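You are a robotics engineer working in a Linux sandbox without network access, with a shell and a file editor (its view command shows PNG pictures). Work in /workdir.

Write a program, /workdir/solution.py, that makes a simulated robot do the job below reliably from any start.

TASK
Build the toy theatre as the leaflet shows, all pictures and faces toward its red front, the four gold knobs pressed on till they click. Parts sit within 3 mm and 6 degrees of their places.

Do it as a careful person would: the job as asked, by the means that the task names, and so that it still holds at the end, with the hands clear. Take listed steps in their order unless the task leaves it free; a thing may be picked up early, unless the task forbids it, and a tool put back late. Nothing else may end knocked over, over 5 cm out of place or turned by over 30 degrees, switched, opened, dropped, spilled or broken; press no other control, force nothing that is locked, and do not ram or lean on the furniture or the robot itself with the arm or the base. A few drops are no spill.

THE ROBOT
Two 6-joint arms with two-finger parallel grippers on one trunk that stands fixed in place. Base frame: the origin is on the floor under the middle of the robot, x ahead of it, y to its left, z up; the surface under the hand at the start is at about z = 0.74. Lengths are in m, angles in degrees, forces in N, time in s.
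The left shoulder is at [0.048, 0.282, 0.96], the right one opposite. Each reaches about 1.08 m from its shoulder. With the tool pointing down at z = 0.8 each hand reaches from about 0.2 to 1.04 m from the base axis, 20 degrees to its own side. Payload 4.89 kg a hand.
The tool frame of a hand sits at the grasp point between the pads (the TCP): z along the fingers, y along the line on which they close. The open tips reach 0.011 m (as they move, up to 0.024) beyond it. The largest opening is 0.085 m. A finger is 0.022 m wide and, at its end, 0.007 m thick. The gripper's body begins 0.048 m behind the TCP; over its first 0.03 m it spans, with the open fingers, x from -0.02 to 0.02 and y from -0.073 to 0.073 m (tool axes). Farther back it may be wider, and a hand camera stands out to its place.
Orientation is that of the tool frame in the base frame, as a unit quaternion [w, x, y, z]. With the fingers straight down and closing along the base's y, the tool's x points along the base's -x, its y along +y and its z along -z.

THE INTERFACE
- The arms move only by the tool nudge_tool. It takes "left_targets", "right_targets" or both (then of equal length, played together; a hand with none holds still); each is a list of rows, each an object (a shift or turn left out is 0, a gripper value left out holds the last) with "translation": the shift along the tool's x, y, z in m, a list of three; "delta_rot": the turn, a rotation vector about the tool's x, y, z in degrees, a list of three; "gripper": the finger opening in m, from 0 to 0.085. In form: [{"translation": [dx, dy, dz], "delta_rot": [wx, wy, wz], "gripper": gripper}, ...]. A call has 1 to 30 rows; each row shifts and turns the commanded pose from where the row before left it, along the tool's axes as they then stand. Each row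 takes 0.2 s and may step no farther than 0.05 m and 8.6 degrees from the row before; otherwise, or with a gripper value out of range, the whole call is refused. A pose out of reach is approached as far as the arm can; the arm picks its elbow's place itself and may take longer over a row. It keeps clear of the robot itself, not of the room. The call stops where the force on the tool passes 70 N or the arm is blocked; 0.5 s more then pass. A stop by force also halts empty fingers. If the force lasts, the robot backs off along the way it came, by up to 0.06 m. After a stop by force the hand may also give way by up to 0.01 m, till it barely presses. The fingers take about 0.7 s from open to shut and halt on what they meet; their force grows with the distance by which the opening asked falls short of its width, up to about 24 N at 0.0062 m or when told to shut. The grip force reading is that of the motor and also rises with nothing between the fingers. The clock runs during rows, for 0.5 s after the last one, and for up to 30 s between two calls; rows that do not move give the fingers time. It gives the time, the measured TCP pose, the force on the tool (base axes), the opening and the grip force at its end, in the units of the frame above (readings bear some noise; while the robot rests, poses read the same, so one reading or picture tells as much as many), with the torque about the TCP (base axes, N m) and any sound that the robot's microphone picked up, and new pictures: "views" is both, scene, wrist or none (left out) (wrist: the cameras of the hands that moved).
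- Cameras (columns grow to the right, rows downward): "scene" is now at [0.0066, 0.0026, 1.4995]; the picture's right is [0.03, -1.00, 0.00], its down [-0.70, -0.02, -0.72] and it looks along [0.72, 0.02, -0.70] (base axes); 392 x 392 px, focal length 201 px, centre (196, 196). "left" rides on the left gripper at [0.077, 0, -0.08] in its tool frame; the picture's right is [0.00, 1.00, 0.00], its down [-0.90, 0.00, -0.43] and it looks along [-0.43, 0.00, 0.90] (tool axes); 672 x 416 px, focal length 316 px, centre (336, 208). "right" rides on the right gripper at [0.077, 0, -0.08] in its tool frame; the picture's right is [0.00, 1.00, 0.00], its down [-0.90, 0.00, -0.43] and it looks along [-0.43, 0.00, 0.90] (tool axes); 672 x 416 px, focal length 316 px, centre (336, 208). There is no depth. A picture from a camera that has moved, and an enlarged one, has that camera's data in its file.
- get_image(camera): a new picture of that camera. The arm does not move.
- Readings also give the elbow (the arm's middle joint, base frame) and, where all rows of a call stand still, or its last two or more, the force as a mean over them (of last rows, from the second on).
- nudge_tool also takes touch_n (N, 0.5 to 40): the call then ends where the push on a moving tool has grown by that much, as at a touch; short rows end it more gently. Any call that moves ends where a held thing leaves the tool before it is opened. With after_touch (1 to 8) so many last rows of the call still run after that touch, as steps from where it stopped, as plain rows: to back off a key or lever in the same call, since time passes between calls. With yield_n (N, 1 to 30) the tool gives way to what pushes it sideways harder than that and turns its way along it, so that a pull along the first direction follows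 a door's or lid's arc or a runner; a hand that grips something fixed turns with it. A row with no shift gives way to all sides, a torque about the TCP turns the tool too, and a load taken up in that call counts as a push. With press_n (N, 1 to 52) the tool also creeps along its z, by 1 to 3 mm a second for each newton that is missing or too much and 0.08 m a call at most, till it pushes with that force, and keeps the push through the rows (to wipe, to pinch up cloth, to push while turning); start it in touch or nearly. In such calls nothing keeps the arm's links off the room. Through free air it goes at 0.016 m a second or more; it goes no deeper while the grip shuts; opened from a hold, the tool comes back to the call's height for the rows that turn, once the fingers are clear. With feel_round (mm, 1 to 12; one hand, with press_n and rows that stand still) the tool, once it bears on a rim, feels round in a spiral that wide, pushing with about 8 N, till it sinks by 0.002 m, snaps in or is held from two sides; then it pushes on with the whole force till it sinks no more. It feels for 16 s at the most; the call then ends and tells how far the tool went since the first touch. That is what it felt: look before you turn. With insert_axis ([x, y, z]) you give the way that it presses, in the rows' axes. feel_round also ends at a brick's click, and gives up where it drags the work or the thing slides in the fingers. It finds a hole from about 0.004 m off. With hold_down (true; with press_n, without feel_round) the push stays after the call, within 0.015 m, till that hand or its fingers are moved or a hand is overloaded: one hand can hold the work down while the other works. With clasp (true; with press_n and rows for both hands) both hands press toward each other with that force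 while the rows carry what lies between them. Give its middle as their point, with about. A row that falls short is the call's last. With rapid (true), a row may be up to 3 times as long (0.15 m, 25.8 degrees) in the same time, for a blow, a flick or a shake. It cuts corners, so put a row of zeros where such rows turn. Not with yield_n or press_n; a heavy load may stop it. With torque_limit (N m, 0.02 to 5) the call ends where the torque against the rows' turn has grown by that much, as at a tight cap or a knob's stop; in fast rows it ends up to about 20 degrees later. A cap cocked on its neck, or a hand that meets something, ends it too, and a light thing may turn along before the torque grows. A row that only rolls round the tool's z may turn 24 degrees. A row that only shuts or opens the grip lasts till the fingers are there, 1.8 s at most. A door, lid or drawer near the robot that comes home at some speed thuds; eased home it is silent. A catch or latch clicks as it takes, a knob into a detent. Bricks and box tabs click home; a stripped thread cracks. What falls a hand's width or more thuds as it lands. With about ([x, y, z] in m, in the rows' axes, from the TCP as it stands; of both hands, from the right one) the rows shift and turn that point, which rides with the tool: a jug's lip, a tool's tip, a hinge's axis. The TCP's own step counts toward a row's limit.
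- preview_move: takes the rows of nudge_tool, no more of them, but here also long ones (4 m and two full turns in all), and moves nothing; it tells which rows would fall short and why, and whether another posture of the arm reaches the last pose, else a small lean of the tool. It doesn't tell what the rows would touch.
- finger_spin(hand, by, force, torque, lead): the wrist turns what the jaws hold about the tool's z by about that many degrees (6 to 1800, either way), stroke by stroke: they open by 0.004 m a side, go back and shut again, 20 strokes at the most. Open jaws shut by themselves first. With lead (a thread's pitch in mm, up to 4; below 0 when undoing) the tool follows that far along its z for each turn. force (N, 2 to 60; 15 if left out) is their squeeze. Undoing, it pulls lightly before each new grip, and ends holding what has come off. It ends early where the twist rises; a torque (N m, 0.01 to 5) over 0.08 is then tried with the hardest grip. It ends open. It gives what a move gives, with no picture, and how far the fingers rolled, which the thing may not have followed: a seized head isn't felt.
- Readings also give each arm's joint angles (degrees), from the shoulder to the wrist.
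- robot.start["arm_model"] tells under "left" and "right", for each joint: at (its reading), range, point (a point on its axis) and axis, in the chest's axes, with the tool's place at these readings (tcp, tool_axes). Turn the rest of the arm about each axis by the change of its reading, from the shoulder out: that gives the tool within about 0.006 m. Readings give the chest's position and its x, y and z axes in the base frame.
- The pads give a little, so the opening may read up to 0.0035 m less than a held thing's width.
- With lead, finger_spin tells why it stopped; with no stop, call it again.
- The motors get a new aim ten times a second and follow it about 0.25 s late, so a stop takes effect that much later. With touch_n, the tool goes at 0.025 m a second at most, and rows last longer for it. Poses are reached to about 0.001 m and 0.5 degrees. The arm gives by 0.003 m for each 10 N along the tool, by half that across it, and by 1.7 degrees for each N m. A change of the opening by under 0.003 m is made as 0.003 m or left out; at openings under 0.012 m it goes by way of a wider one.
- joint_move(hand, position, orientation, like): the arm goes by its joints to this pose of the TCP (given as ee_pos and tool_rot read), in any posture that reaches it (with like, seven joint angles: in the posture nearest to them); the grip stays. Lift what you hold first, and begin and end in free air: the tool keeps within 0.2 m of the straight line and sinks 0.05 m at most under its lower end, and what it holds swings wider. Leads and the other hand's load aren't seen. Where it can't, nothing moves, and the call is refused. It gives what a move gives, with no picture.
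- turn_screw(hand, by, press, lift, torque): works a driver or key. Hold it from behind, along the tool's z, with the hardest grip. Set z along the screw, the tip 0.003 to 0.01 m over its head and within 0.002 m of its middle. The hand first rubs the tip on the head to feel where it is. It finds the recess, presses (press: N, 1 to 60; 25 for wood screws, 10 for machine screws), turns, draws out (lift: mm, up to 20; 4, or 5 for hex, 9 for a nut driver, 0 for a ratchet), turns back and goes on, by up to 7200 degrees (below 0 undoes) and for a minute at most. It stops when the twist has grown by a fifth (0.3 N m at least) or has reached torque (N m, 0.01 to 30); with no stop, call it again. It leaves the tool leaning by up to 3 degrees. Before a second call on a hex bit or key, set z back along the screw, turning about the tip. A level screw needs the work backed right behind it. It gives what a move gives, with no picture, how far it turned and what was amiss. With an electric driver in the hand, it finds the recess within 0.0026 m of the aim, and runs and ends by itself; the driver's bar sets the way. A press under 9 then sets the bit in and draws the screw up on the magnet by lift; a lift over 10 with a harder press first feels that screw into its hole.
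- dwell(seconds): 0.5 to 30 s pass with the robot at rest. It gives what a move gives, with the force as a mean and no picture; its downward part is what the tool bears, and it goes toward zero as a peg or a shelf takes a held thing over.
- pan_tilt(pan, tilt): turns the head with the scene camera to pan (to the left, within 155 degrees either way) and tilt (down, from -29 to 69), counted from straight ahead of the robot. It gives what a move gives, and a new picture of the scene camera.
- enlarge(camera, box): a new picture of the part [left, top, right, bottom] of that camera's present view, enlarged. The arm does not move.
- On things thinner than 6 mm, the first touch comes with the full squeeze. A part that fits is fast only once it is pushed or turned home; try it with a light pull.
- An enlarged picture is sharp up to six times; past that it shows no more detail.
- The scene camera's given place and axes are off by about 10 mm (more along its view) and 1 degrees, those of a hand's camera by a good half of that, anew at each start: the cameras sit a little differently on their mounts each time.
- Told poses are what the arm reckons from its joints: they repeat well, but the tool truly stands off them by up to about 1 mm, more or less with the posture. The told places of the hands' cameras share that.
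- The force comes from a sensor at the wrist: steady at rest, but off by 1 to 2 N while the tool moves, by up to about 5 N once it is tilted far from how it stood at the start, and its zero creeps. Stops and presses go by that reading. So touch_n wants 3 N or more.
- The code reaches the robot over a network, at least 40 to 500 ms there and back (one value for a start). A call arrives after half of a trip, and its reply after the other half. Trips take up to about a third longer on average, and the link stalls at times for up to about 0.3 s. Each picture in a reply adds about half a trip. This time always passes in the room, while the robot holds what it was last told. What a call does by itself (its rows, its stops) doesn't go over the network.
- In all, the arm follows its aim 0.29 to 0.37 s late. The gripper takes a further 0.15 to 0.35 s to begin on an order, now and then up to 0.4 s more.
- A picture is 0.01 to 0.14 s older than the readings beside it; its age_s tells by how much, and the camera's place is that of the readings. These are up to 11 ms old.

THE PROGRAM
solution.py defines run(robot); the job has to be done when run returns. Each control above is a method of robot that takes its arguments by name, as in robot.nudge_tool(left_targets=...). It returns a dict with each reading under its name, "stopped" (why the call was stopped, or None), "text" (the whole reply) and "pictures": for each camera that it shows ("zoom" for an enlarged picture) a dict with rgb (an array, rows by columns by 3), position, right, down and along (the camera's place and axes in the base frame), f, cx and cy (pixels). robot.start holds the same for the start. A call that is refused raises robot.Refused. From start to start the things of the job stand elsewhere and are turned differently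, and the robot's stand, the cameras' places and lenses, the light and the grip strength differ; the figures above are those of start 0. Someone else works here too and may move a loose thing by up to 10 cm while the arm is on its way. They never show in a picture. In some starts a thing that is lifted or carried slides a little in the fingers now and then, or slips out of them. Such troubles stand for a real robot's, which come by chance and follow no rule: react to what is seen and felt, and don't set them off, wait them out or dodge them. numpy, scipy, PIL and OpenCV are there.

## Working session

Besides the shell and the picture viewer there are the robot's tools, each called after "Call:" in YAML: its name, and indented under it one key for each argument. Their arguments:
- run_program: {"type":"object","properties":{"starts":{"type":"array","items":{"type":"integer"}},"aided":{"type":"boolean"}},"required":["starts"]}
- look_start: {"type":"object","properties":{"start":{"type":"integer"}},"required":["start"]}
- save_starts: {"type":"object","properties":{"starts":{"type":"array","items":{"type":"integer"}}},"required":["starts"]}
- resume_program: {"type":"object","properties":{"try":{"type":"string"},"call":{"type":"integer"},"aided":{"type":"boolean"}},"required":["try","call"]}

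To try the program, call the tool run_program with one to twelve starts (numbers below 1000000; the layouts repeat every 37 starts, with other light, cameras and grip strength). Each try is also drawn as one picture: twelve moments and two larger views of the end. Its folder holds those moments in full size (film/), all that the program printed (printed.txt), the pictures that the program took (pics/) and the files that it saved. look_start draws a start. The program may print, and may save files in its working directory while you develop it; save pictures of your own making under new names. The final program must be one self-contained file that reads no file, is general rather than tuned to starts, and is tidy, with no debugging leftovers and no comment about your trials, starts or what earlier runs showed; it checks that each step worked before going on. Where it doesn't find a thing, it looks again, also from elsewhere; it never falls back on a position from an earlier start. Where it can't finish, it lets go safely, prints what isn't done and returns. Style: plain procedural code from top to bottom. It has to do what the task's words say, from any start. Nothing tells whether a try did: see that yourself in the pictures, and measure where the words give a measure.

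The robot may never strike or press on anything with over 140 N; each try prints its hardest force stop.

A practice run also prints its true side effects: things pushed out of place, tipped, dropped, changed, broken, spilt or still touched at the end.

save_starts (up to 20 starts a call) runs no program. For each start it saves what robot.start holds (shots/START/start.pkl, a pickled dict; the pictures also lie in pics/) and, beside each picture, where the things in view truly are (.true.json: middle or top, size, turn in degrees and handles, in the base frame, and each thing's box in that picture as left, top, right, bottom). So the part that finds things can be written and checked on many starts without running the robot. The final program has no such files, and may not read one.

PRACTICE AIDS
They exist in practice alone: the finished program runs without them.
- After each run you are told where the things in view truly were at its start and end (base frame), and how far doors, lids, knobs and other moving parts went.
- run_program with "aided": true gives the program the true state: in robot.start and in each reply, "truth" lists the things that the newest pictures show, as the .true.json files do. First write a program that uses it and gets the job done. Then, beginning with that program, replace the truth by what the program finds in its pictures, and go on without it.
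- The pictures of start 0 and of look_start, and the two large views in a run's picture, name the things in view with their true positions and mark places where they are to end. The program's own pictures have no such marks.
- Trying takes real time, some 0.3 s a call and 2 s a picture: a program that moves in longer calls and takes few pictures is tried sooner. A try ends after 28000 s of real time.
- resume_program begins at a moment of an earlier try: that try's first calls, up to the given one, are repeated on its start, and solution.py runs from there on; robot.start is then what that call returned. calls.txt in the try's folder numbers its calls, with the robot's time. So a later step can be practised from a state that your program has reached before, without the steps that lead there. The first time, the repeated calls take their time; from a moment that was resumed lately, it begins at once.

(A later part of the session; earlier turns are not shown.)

```bash
cd /workdir; ls; wc -l src/*; cat build.py; cat src/a_shapes.py src/b_arm.py
```

```text
build.py
dev
pics
runs
shots
solution.py
src
start0
  229 src/a_shapes.py
  309 src/b_arm.py
  415 src/c_vision.py
  121 src/d_survey.py
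  152 src/e_plan.py
  344 src/f_skills.py
  188 src/g_room.py
   64 src/y_main.py
   81 src/z_debug.py
 1903 total
"""build.py [final | RUN CALL] [--extra file]"""
import sys,glob,pickle,zlib,base64
a=sys.argv[1:]; extra=''
if '--extra' in a: i=a.index('--extra'); extra=open(a[i+1]).read(); a=a[:i]
parts=[open(f).read().strip('\n') for f in sorted(glob.glob('/workdir/src/[a-y]_*.py'))]
s='\n\n\n'.join(parts)+'\n'
if a!=['final']:
    R=''
    if a:
        S=pickle.load(open(glob.glob(f'/workdir/runs/{a[0]}*/s{int(a[1]):04d}.pkl')[0],'rb')); S['calls']=int(a[1]); R=base64.b64encode(zlib.compress(pickle.dumps(S))).decode()
    s+=f'\n\nRESUME={R!r}\n'+open('/workdir/src/z_debug.py').read()+'\n'+extra
compile(s,'solution.py','exec'); open('/workdir/solution.py','w').write(s); print(len(s.splitlines()),'lines')
"""Builds the toy theatre of the leaflet with two arms and their hand cameras.

Every thing on the table is a set of convex solids with a pose. The same solids are used to find
the thing in pictures, to keep the hands clear of it and to check where it came to sit.
Shapes are given in mm, everything else is in m and degrees. A thing's x runs to the right as seen
from its front, its y to the back, its z up from its foot.
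"""
import itertools
import math

import cv2
import numpy as np
from scipy.spatial import ConvexHull, cKDTree
from scipy.spatial.transform import Rotation

TABLE = 0.740
GREY, WOOD, RED, PINK, PURPLE, BLUE, GREEN, DARK = range(8)

things = {}
hands = {"left": {"side": 1}, "right": {"side": -1}}
link = {}
chance = np.random.default_rng(1)


# ---------------------------------------------------------------- poses

def shift(x=0.0, y=0.0, z=0.0):
    pose = np.eye(4)
    pose[:3, 3] = x, y, z
    return pose


def turn(x=0.0, y=0.0, z=0.0):
    pose = np.eye(4)
    pose[:3, :3] = cv2.Rodrigues(np.radians([x, y, z], dtype=float))[0]
    return pose


def mm(x=0.0, y=0.0, z=0.0):
    return shift(x / 1000, y / 1000, z / 1000)


def inverse(pose):
    return np.linalg.inv(pose)


def carry(pose, points):
    return points @ pose[:3, :3].T + pose[:3, 3]


def rotation_of(pose):
    return Rotation.from_matrix(pose[:3, :3]).as_rotvec(degrees=True)


def heading(pose):
    return math.degrees(math.atan2(pose[1, 0], pose[0, 0]))


def tilt(pose):
    return math.degrees(math.acos(min(1.0, max(-1.0, pose[2, 2]))))


def wrap(degrees):
    return (degrees + 180) % 360 - 180


def length(vectors):
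    return np.linalg.norm(vectors, axis=-1)


DOWN = turn(y=180)


# ---------------------------------------------------------------- shapes

def solid(corners, colour, front=None):
    """A convex solid: corners, face planes, face colours, and edges with their two faces."""
    corners = np.array(corners, float) / 1000
    hull = ConvexHull(corners)
    planes, face = np.unique(hull.equations.round(6) + 0.0, axis=0, return_inverse=True)
    face = face.ravel()
    edges = [(*np.delete(hull.simplices[i], k), face[i], face[j])
             for i, around in enumerate(hull.neighbors) for k, j in enumerate(around) if face[i] < face[j]]
    colours = np.where(planes[:, 1] < -0.99, colour if front is None else front, colour)
    middle = (corners.min(0) + corners.max(0)) / 2
    return {"corners": corners, "planes": planes, "colours": colours, "edges": np.array(edges),
            "triangles": corners[hull.simplices], "middle": middle, "radius": length(corners - middle).max()}


def box(x, y, z, colour, front=None):
    return solid(list(itertools.product(x, y, z)), colour, front)


def lathe(profile, colour, x=0, y=0, sides=24):
    angles = np.arange(sides) * 2 * np.pi / sides
    return solid([(x + r * np.cos(a), y + r * np.sin(a), z) for r, z in profile for a in angles], colour)


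def flat(outline, front):
    return solid([(side * x, y, z) for x, z in outline for side in (-1, 1) for y in (-2, 2)], WOOD, front)


def arc(wide, high, z, first=0, last=90, steps=7):
    angles = np.radians(np.linspace(first, last, steps))
    return list(zip(wide * np.cos(angles), z + high * np.sin(angles)))


def tab(half, top=14):
    return flat([(half - 1.5, 0), (half, 1.5), (half, top)], WOOD)


def paint(outline, colour, x=0):
    """A patch of a flat's picture."""
    return solid([(x + side * u, y, z) for u, z in outline for side in (-1, 1) for y in (-2.05, -2)], colour)


def dot(x, z, radius, colour):
    return paint(arc(radius, radius, z, -90, 90), colour, x)


def doll(colour, *headwear):
    return [lathe([(11, 0), (12, 1), (12, 14), (9.3, 29), (6, 33)], colour),
            lathe(arc(9.3, 9.3, 41, -65, 75, 6), WOOD, sides=16), *headwear]


def bar():
    return [box((-127, 127), (-11, 11), (0, 10), BLUE),
            *[lathe([(3.5, -0.05), (3.5, 10.05)], DARK, x, sides=12) for x in (-115, 115)]]


def printed(across, up, colour):
    """A patch on the leaflet's sloping face."""
    return solid([(x, u * 150 / 304.5, u * 265 / 304.5 + z) for x in across for u in up for z in (0, 0.2)], colour)


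def shape(solids, spacing=0.004):
    """A thing's solids, the most telling one first, with a cloud of points over their surface."""
    cloud = []
    for a, b, c in np.concatenate([s["triangles"] for s in solids]):
        steps = int(max(length(b - a), length(c - a), length(c - b)) / spacing * 1.5) + 1
        u, v = np.array([(i, j) for i in range(steps + 1) for j in range(steps + 1 - i)]).T / steps
        cloud.append(a + u[:, None] * (b - a) + v[:, None] * (c - a))
    corners = np.concatenate([s["corners"] for s in solids])
    cloud = np.concatenate([corners, *cloud])
    cloud = cloud[np.unique((cloud / spacing).round(), axis=0, return_index=True)[1]]
    middle = (corners.min(0) + corners.max(0)) / 2
    return {"solids": solids, "cloud": cloud, "corners": corners, "middle": middle,
            "radius": length(corners - middle).max()}


STAGE_TOP, RACK_TOP, SOCKET, PEG = 26, 17, 14, 10
SLOTS = {"backdrop": (0, 64, 75), "hill": (0, 34, 60), "fir": (-66, 7, 13), "apple tree": (66, 7, 13),
         "toadstool": (58, -24, 9), "left curtain": (-83, -62, 17), "right curtain": (83, -62, 17)}
PEGS = {"green doll": (18, -52), "wizard": (-4, -2), "queen": (-40, -35)}
HOLES = {"back left": (-115, 65), "back right": (115, 65), "front left": (-115, -65), "front right": (115, -65)}
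IN_RACK = {"left rack": {"toadstool": (0, -105), "hill": (0, -40), "fir": (-50, 30), "apple tree": (50, 30),
                         "backdrop": (0, 105)},
           "right rack": {"curtain 1": (-50, 40), "curtain 2": (50, 40), "post 1": (-75, -40),
                          "post 2": (-25, -40), "post 3": (25, -40), "post 4": (75, -40)}}
INLAY = (STAGE_TOP, STAGE_TOP + 0.05)

SHAPES = {
    "stage": shape([box((-130, 130), (-73, 80), (0, STAGE_TOP), WOOD),
                    box((-130, 130), (-80, -73), (0, STAGE_TOP), RED),
                    *[box((x - half - 0.2, x + half + 0.2), (y - 2, y + 2), INLAY, DARK)
                      for x, y, half in SLOTS.values()],
                    *[lathe([(6.8, z) for z in INLAY], DARK, x, y, 20) for x, y in HOLES.values()],
                    *[lathe([(2.6, STAGE_TOP), (2.6, STAGE_TOP + PEG)], WOOD, x, y, 12)
                      for x, y in PEGS.values()]]),
    "left rack": shape([box((-105, 105), (-125, 125), (0, RACK_TOP), WOOD)]),
    "right rack": shape([box((-105, 105), (-62.5, 62.5), (0, RACK_TOP), WOOD)]),
    "leaflet": shape([printed((66, 181), (20, 70), WOOD), printed((66, 181), (9, 20), BLUE),
                      printed((66, 181), (70, 81), BLUE),
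                      solid([(x, y, z) for x in (-210, 210) for y, z in ((0, 0), (150, 265), (195, 0))], GREY)], 0.01),
    "other work": shape([box((-1600, -1120), (0, 400), (0, 30), GREY), box((-1600, -1230), (400, 650), (0, 270), GREY)], 0.03),
    "green doll": shape(doll(GREEN, lathe(arc(9.8, 9.8, 42.5, 10, 80, 4), WOOD, sides=16))),
    "wizard": shape(doll(PURPLE, lathe([(10.5, 45.5), (10.5, 47)], PURPLE),
                         lathe([(7.5, 47), (0.5, 64)], PURPLE, sides=16))),
    "queen": shape(doll(PINK, lathe([(7.5, 47), (8.5, 55)], WOOD, sides=16))),
    "toadstool": shape([flat(arc(19, 20, 35), RED), tab(9, 35), paint([(9, 14), (9, 35)], GREY)]),
    "hill": shape([flat([(95, 14), *arc(95, 28, 26, steps=9)], GREEN), tab(60),
                   solid([(x, y, z) for x, z in ((-20, 14), (16, 14), (0.5, 53.8), (-9.5, 53.8)) for y in (-2.05, -2)], WOOD),
                   *[dot(x, z, 3.3, DARK) for x, z in ((-70, 26), (-50, 36), (-35, 23), (35, 34), (52, 23), (72, 30))]]),
    "fir": shape([flat([(21.6, 54), (11.2, 81)], GREEN), flat([(28, 26), (17.6, 54)], GREEN),
                  flat([(15.2, 81), (2, 110)], GREEN), tab(13, 26), paint([(13, 14), (13, 26)], DARK)]),
    "apple tree": shape([flat(arc(28, 35, 73, -90, 90, 13), GREEN), tab(13, 45), paint([(13, 14), (13, 38)], DARK)]),
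    "curtain": shape([flat([(20, 14), (20, 132)], RED), tab(17),
                      *[paint([(20, low), (20, high)], WOOD) for low, high in ((14, 20), (52.5, 59.2))]]),
    "backdrop": shape([flat([(95, 14), (95, 124)], BLUE), tab(75), paint([(19, 14), (19, 76)], GREY, -5),
                       *[paint([(8, 14), (8, 86)], GREY, x) for x in (-32, 22)], dot(55, 97, 15, WOOD),
                       *[paint([(11, 86), (0, 104)], RED, x) for x in (-32, 22)]]),
    "post": shape([lathe([(6, 0), (7, 1), (7, 145)], GREY), lathe([(3, 145), (3, 161.5), (2, 163)], WOOD, sides=16)]),
    "back bar": shape(bar()),
    "gable": shape([*bar(), flat(arc(88, 42, 10, steps=9), WOOD), paint(arc(79, 32, 13.5, steps=9), BLUE)]),
    "knob": shape([lathe([(8, 0), (9, 1), (9, 12), (6.5, 17.5), (2, 20)], WOOD)]),
}


def kind_of(name):
    return name.rstrip("1234 ")


def shape_of(name):
    return SHAPES[kind_of(name)]


def pose_of(name):
    return things[name]["pose"]


def middle_of(name):
    return carry(pose_of(name), shape_of(name)["middle"])


def top_of(name):
    return carry(pose_of(name), shape_of(name)["corners"])[:, 2].max()


def riders(name):
    """The thing and all that sits in or on it."""
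    return [name, *[rider for other in things if things[other].get("on") == name for rider in riders(other)]]


def relocate(name, pose):
    change = pose @ inverse(pose_of(name))
    for rider in riders(name):
        things[rider]["pose"] = change @ pose_of(rider)


# ---------------------------------------------------------------- the arms and what they may touch

TRAVEL_GAP, WIDE_GAP = 0.012, 0.022
TRAVEL_FLOOR = TABLE + 0.08
gripper_shapes = {}


def fingertip(opening):
    """How far the tips reach beyond the TCP, from the finger's linkage."""
    return (math.sqrt(57.5 ** 2 - (opening * 500 - 5.5) ** 2) - 33) / 1000


def gripper(opening):
    width = round(opening * 1000)
    if width not in gripper_shapes:
        y, tip, shut = width / 2, fingertip(width / 1000) * 1000, 1 - width / 85
        solids = [box((-20, 20), (-42, 42), (-104, -48), DARK), lathe([(39, -242), (39, -100)], DARK, sides=12),
                  box((-56, -36), (-18, 18), (-122, -83), DARK), box((36, 108), (-25, 25), (-128, -72), DARK)]
        knuckle = [(y + 1, tip - 39), (y + 13, tip - 41), (y + 31, tip - 47), (68 - 6 * shut, 24 * shut - 88),
                   (40, -100), (8, -78)]
        for side, x in itertools.product((-1, 1), [(-1, 1)]):
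            solids += [solid([(i * a, side * b, tip - c) for i in x for a, c in ((8, 0), (11, 3), (11, 38))
                              for b in (y, y + 7.5)], DARK),
                       box((-8, 8), (side * (y + 7), side * (y + 13)), (tip - 42, tip - 6), DARK),
                       solid([(i * 14, side * b, c) for i in x for b, c in knuckle], DARK),
                       solid([(i * 19.5, side * (b + j), c) for i in x for j in (-6, 6)
                              for b, c in ((y + 7.7, tip - 39), (13, -80))], DARK)]
        corners = np.concatenate([s["corners"] for s in solids])
        gripper_shapes[width] = {"solids": solids, "corners": corners, "middle": np.array([0, 0, -0.1]), "radius": 0.17}
    return gripper_shapes[width]


def shoulder(hand):
    return np.array([0.06, 0.42 * hands[hand]["side"], 0.96])


def posture(hand, tool):
    """Reach to spare (below 0: not reached), the tool's roll counted through, and balls round the links."""
    side, axis = hands[hand]["side"], tool[:3, 2]
    wrist = tool[:3, 3] - 0.242 * axis - shoulder(hand)
    out = math.hypot(wrist[0], wrist[1])
    if out < 0.2:
        return out - 0.21, 0.0, None
    swing = math.atan2(wrist[1], wrist[0]) + side * math.asin(0.134 / out)
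    ahead, left = np.array([math.cos(swing), math.sin(swing), 0]), np.array([-math.sin(swing), math.cos(swing), 0])
    pitch = math.atan2(-axis @ ahead, -axis[2])
    last = ahead * math.cos(pitch) - np.array([0, 0, math.sin(pitch)])
    bend = wrist - 0.1 * last
    u, v = bend @ ahead, bend[2]
    span = math.hypot(u, v)
    roll = math.degrees(math.atan2(tool[:3, 1] @ -last, tool[:3, 0] @ -last))
    if not 0.25 < span < 0.817 or abs(axis @ left) > 0.94 or abs(roll) > 170 or math.degrees(pitch) > 60:
        return min(0.817 - span, -0.001), 0.0, None
    raised = math.atan2(v, u) + math.acos((span ** 2 + 0.425 ** 2 - 0.392 ** 2) / (2 * span * 0.425))
    elbow = 0.425 * (ahead * math.cos(raised) + np.array([0, 0, math.sin(raised)]))
    forearm = u * ahead + np.array([0, 0, v])
    balls = [(wrist, 0.06), (bend, 0.06), (forearm, 0.06), ((bend + forearm) / 2, 0.05), (elbow, 0.06)]
    balls += [(elbow + k * (forearm - elbow), 0.045) for k in (0.2, 0.4, 0.6, 0.8)]
    balls += [(wrist + k * axis, 0.045) for k in (0.06, 0.12)]
    return 0.817 - span, math.degrees(swing) + roll, np.array([(*(c + shoulder(hand)), r) for c, r in balls])


def reaches(hand, tool, spare=0.006):
    return posture(hand, tool)[0] >= spare


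def drawn_in(hand, tool, most=0.2):
    """The same pose, drawn toward the shoulder as far as it takes to reach it."""
    way = shoulder(hand) - tool[:3, 3]
    for distance in np.arange(0, most, 0.01):
        nearer = shift(*way[:2] / length(way[:2]) * distance) @ tool
        if reaches(hand, nearer, 0.012):
            return nearer
    return tool


def other(hand):
    return "left" if hand == "right" else "right"


def obstacles(hand, without=(), idle=None):
    """Points on all things, and balls round the other arm, as it stands or with its tool at idle."""
    idle = hands[other(hand)]["tool"] if idle is None else idle
    points = [carry(pose_of(name), shape_of(name)["cloud"]) for name in things
              if name not in without and name != hands[hand].get("load")]
    balls = posture(other(hand), idle)[2]
    grip = [(*carry(idle, np.array(c) / 1000), r) for c, r in
            (((0, 0, -10), 0.05), ((0, 0, -70), 0.075), ((75, 0, -100), 0.045))]
    grip += [(0.03, y * hands[other(hand)]["side"], 0.96, 0.13) for y in (0, 0.2, 0.4)]
    return {"points": np.concatenate([np.zeros((0, 3)), *points]),
            "arm": np.array(grip) if balls is None else np.concatenate([balls, grip])}


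def gap(form, pose, points):
    """How far the nearest of the points is from a shape, counted up to 0.03 m."""
    points = points[length(points - carry(pose, form["middle"])) < form["radius"] + 0.03]
    points = carry(inverse(pose), points)
    least = 0.03
    for piece in form["solids"]:
        near = points[(np.abs(points - piece["middle"]) < np.ptp(piece["corners"], axis=0) / 2 + least).all(1)]
        if len(near):
            least = min(least, (near @ piece["planes"][:, :3].T + piece["planes"][:, 3]).max(1).min())
    return least


def clearance(hand, tool, opening, around, load=None, floor=TABLE):
    """The least gap of arm, gripper and load (its shape and pose in the tool) to anything."""
    balls = posture(hand, tool)[2]
    if balls is None:
        return -1.0
    bodies = [(gripper(opening), tool)] + ([(load[0], tool @ load[1])] if load else [])
    corners = np.concatenate([carry(pose, form["corners"]) for form, pose in bodies])
    gaps = [corners[:, 2].min() - floor, (balls[:, 2] - balls[:, 3]).min() - TABLE - 0.01]
    for wall in link["walls"]:
        gaps += [(corners @ wall[:3]).min() + wall[3], (balls[:, :3] @ wall[:3] - balls[:, 3]).min() + wall[3]]
    own = np.concatenate([balls, [(*carry(tool, np.array([0.02, 0, -0.06])), 0.1)]])
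    gaps.append((length(own[:, None, :3] - around["arm"][:, :3]) - own[:, 3:] - around["arm"][:, 3]).min() - 0.02)
    high = around["points"][around["points"][:, 2] > (balls[:, 2] - balls[:, 3]).min() - 0.04]
    if len(high):
        gaps.append((length(high[:, None] - balls[:, :3]) - balls[:, 3]).min())
    if load:
        gaps.append(gap(*bodies[1], around["arm"][:, :3]) if min(gaps) > 0 else -1.0)
    if min(gaps) > 0:
        gaps += [gap(form, pose, around["points"]) for form, pose in bodies]
    return min(gaps)


def load_of(hand):
    name = hands[hand].get("load")
    return (shape_of(name), hands[hand]["hold"]) if name else None


def lowest(tool, opening, load=None):
    low = carry(tool, gripper(opening)["corners"])[:, 2].min()
    return min(low, carry(tool @ load[1], load[0]["corners"])[:, 2].min()) if load else low


# ---------------------------------------------------------------- moving

def note(reply):
    """Takes over the readings of a reply; what a hand holds goes with it."""
    for hand, state in hands.items():
        w, x, y, z = reply[hand + "_tool_rot"]
        state["tool"] = shift(*reply[hand + "_ee_pos"])
        state["tool"][:3, :3] = Rotation.from_quat([x, y, z, w]).as_matrix()
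        state["opening"] = min(max(reply[hand + "_gripper_width"], 0.0), 0.085)
        state["force"] = np.array(reply[hand + "_contact_force"])
        if state.get("load"):
            relocate(state["load"], state["tool"] @ state["hold"])
    return reply


def send(hand, rows, **options):
    """Runs rows on one hand and tells why they were stopped, if they were."""
    for first in range(0, len(rows), 30):
        reply = note(link["robot"].nudge_tool(**{hand + "_targets": rows[first:first + 30]}, **options))
        link["heard"] = link.get("heard", "") + "".join(line for line in reply["text"].splitlines() if "heard" in line)
        if "left the tool" in (reply["stopped"] or ""):
            raise RuntimeError(f"the {hand} hand lost what it held")
        if reply["stopped"]:
            return reply["stopped"]
    return None


def rows_along(poses):
    steps = [inverse(a) @ b for a, b in zip(poses, poses[1:])]
    return [{"translation": step[:3, 3].tolist(), "delta_rot": rotation_of(step).tolist()} for step in steps]


def coordinates(hand, tool):
    """Place, lean and roll: moving straight in these never turns the wrist through its stop."""
    axis = tool[:3, 2]
    lean = np.array([axis[1], -axis[0]])
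    lean *= math.degrees(math.acos(min(1.0, -axis[2]))) / max(length(lean), 1e-9)
    roll, counted = heading(inverse(turn(*lean)) @ tool @ DOWN), posture(hand, tool)[1]
    return np.array([*tool[:3, 3], *lean, counted + wrap(roll - counted)])


def tool_at(c):
    return shift(*c[:3]) @ turn(*c[3:5]) @ turn(z=c[5]) @ DOWN


def between(a, b, step, degrees):
    count = int(max(length(b[:3] - a[:3]) / step, (length(b[3:5] - a[3:5]) + abs(b[5] - a[5])) / degrees)) + 1
    return [tool_at(a + (b - a) * k / count) for k in range(1, count + 1)]


def glide(hand, *stops, step=0.04, **options):
    """Moves straight from stop to stop, resting briefly at each corner."""
    here, rows = hands[hand]["tool"], []
    for stop in stops:
        rows += [{}] * (2 if rows else 0)
        rows += rows_along([here, *between(coordinates(hand, here), coordinates(hand, stop), step, 8)])
        here = stop
    return send(hand, rows, **options)


def route(hand, goal, attempts=120):
    """Stops that lead to the goal clear of everything, or None."""
    start, opening, load, around = hands[hand]["tool"], hands[hand]["opening"], load_of(hand), obstacles(hand)
    rooms = [clearance(hand, pose, opening, around, load) for pose in (start, goal)]
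    if not reaches(hand, goal, 0.003) or rooms[1] < 0.001:
        return None
    room = min(TRAVEL_GAP, *rooms) - 0.002
    floor = min(TRAVEL_FLOOR, *[lowest(pose, opening, load) for pose in (start, goal)]) - 0.002

    def free(pose, wanted):
        afar = min(length(pose[:2, 3] - end[:2, 3]) for end in (start, goal)) > 0.05
        return (lowest(pose, opening, load) > (TRAVEL_FLOOR - 0.002 if afar else floor)
                and clearance(hand, pose, opening, around, load) > (wanted - 0.002 if afar else room))

    for attempt in range(attempts):
        top = max(start[2, 3], goal[2, 3]) + 0.025 * ((attempt - 1) % 8)
        stops = [shift(*chance.normal(0, 0.06 * (attempt > 16), 2), top - end[2, 3]) @ end for end in (start, goal)]
        stops = [*([drawn_in(hand, stop) for stop in stops] if attempt else []), goal]
        stops = [b for a, b in zip([start, *stops], stops) if b is goal or np.abs(a - b).max() > 0.002]
        ends = [coordinates(hand, pose) for pose in (start, *stops)]
        if all(reaches(hand, stop, 0.003) for stop in stops) and all(
                free(pose, WIDE_GAP if attempt < 9 else TRAVEL_GAP)
                for a, b in zip(ends, ends[1:]) for pose in between(a, b, 0.015, 7)):
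            return stops
    return None


def parking(hand):
    return shift(0.45, 0.33 * hands[hand]["side"], 1.10) @ DOWN


def parked(hand):
    return length(hands[hand]["tool"][:3, 3] - parking(hand)[:3, 3]) < 0.01


def park(hand):
    if not parked(hand):
        travel(hand, parking(hand), make_way=False)


def travel(hand, goal, make_way=True):
    """Goes to the goal on a free way; the other hand makes way if it has to."""
    make_way = make_way and not parked(other(hand))
    stops = route(hand, goal, 17 if make_way else 120)
    if stops is None and make_way:
        park(other(hand))
        stops = route(hand, goal)
    if stops is None:
        raise RuntimeError(f"no free way for the {hand} hand")
    stopped = glide(hand, *stops)
    if stopped or length(hands[hand]["tool"][:3, 3] - goal[:3, 3]) > 0.006:
        raise RuntimeError(stopped or f"the {hand} hand fell short")


def slide(hand, way, step=0.002, **options):
    """Shifts the tool in the base's axes, by whole millimetres as the arm does."""
    count = math.ceil(length(np.array(way)) / step - 0.01)
    steps = np.diff(np.outer(np.arange(count + 1) / max(count, 1), way).round(3), axis=0)
    return send(hand, [{"translation": (s @ hands[hand]["tool"][:3, :3]).tolist()} for s in steps], **options)


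def rise(hand, height):
    """Draws the tool straight up, as far as the arm reaches; a pressed arm first unbends."""
    goal = hands[hand]["tool"][2, 3] + height
    for _ in range(3):
        tool = hands[hand]["tool"]
        ways = [up for up in np.arange(goal - tool[2, 3], 0.002, -0.004) if reaches(hand, shift(z=up) @ tool, 0.002)]
        if ways and slide(hand, (0, 0, ways[0]), 0.006):
            raise RuntimeError(f"the {hand} hand was stopped on its way up")


def touch_down(hand, depth, force=4):
    """Lowers the tool until it feels something twice at one height; tells whether it did within that depth."""
    goal, felt = hands[hand]["tool"][2, 3] - depth, math.inf
    while slide(hand, (0, 0, goal - hands[hand]["tool"][2, 3]), 0.002, touch_n=force):
        height = hands[hand]["tool"][2, 3]
        if felt - height < 0.0015 or height < goal + 0.006:
            return True
        felt = height
        slide(hand, (0, 0, 0.002))
    return False


def come_down(hand, tool):
    """Lines the tool up over a pose and lowers it there, feeling for anything in the way."""
    settle(hand, shift(z=hands[hand]["tool"][2, 3] - tool[2, 3]) @ tool)
    if touch_down(hand, hands[hand]["tool"][2, 3] - tool[2, 3], 6):
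        raise RuntimeError(f"the {hand} hand met something on its way down")


def settle(hand, tool, point=np.zeros(3)):
    """A short move that brings a point (in the tool's axes) as near to its place as the arm can."""
    change = inverse(hands[hand]["tool"]) @ tool
    if length(rotation_of(change)) > 0.4:
        glide(hand, tool, step=0.008)
    for _ in range(2):
        miss = carry(tool, point) - carry(hands[hand]["tool"], point)
        slide(hand, miss.round(3) * (np.abs(miss) > 0.00055), 0.008)


def fingers(hand, opening):
    if opening == 0 or abs(opening - hands[hand]["opening"]) > 0.002:
        send(hand, [{"gripper": opening}])


def view_from(target, distance, bearing, slant):
    """The tool pose whose camera sees the target, clear of the fingers, along that bearing and slant."""
    tool = turn(z=bearing) @ turn(y=17 - slant) @ DOWN
    sight = tool[:3, :3] @ np.array([-math.sin(math.radians(17)), 0, math.cos(math.radians(17))])
    return shift(*(target - distance * sight - tool[:3, :3] @ np.array([0.077, 0, -0.08]))) @ tool
```

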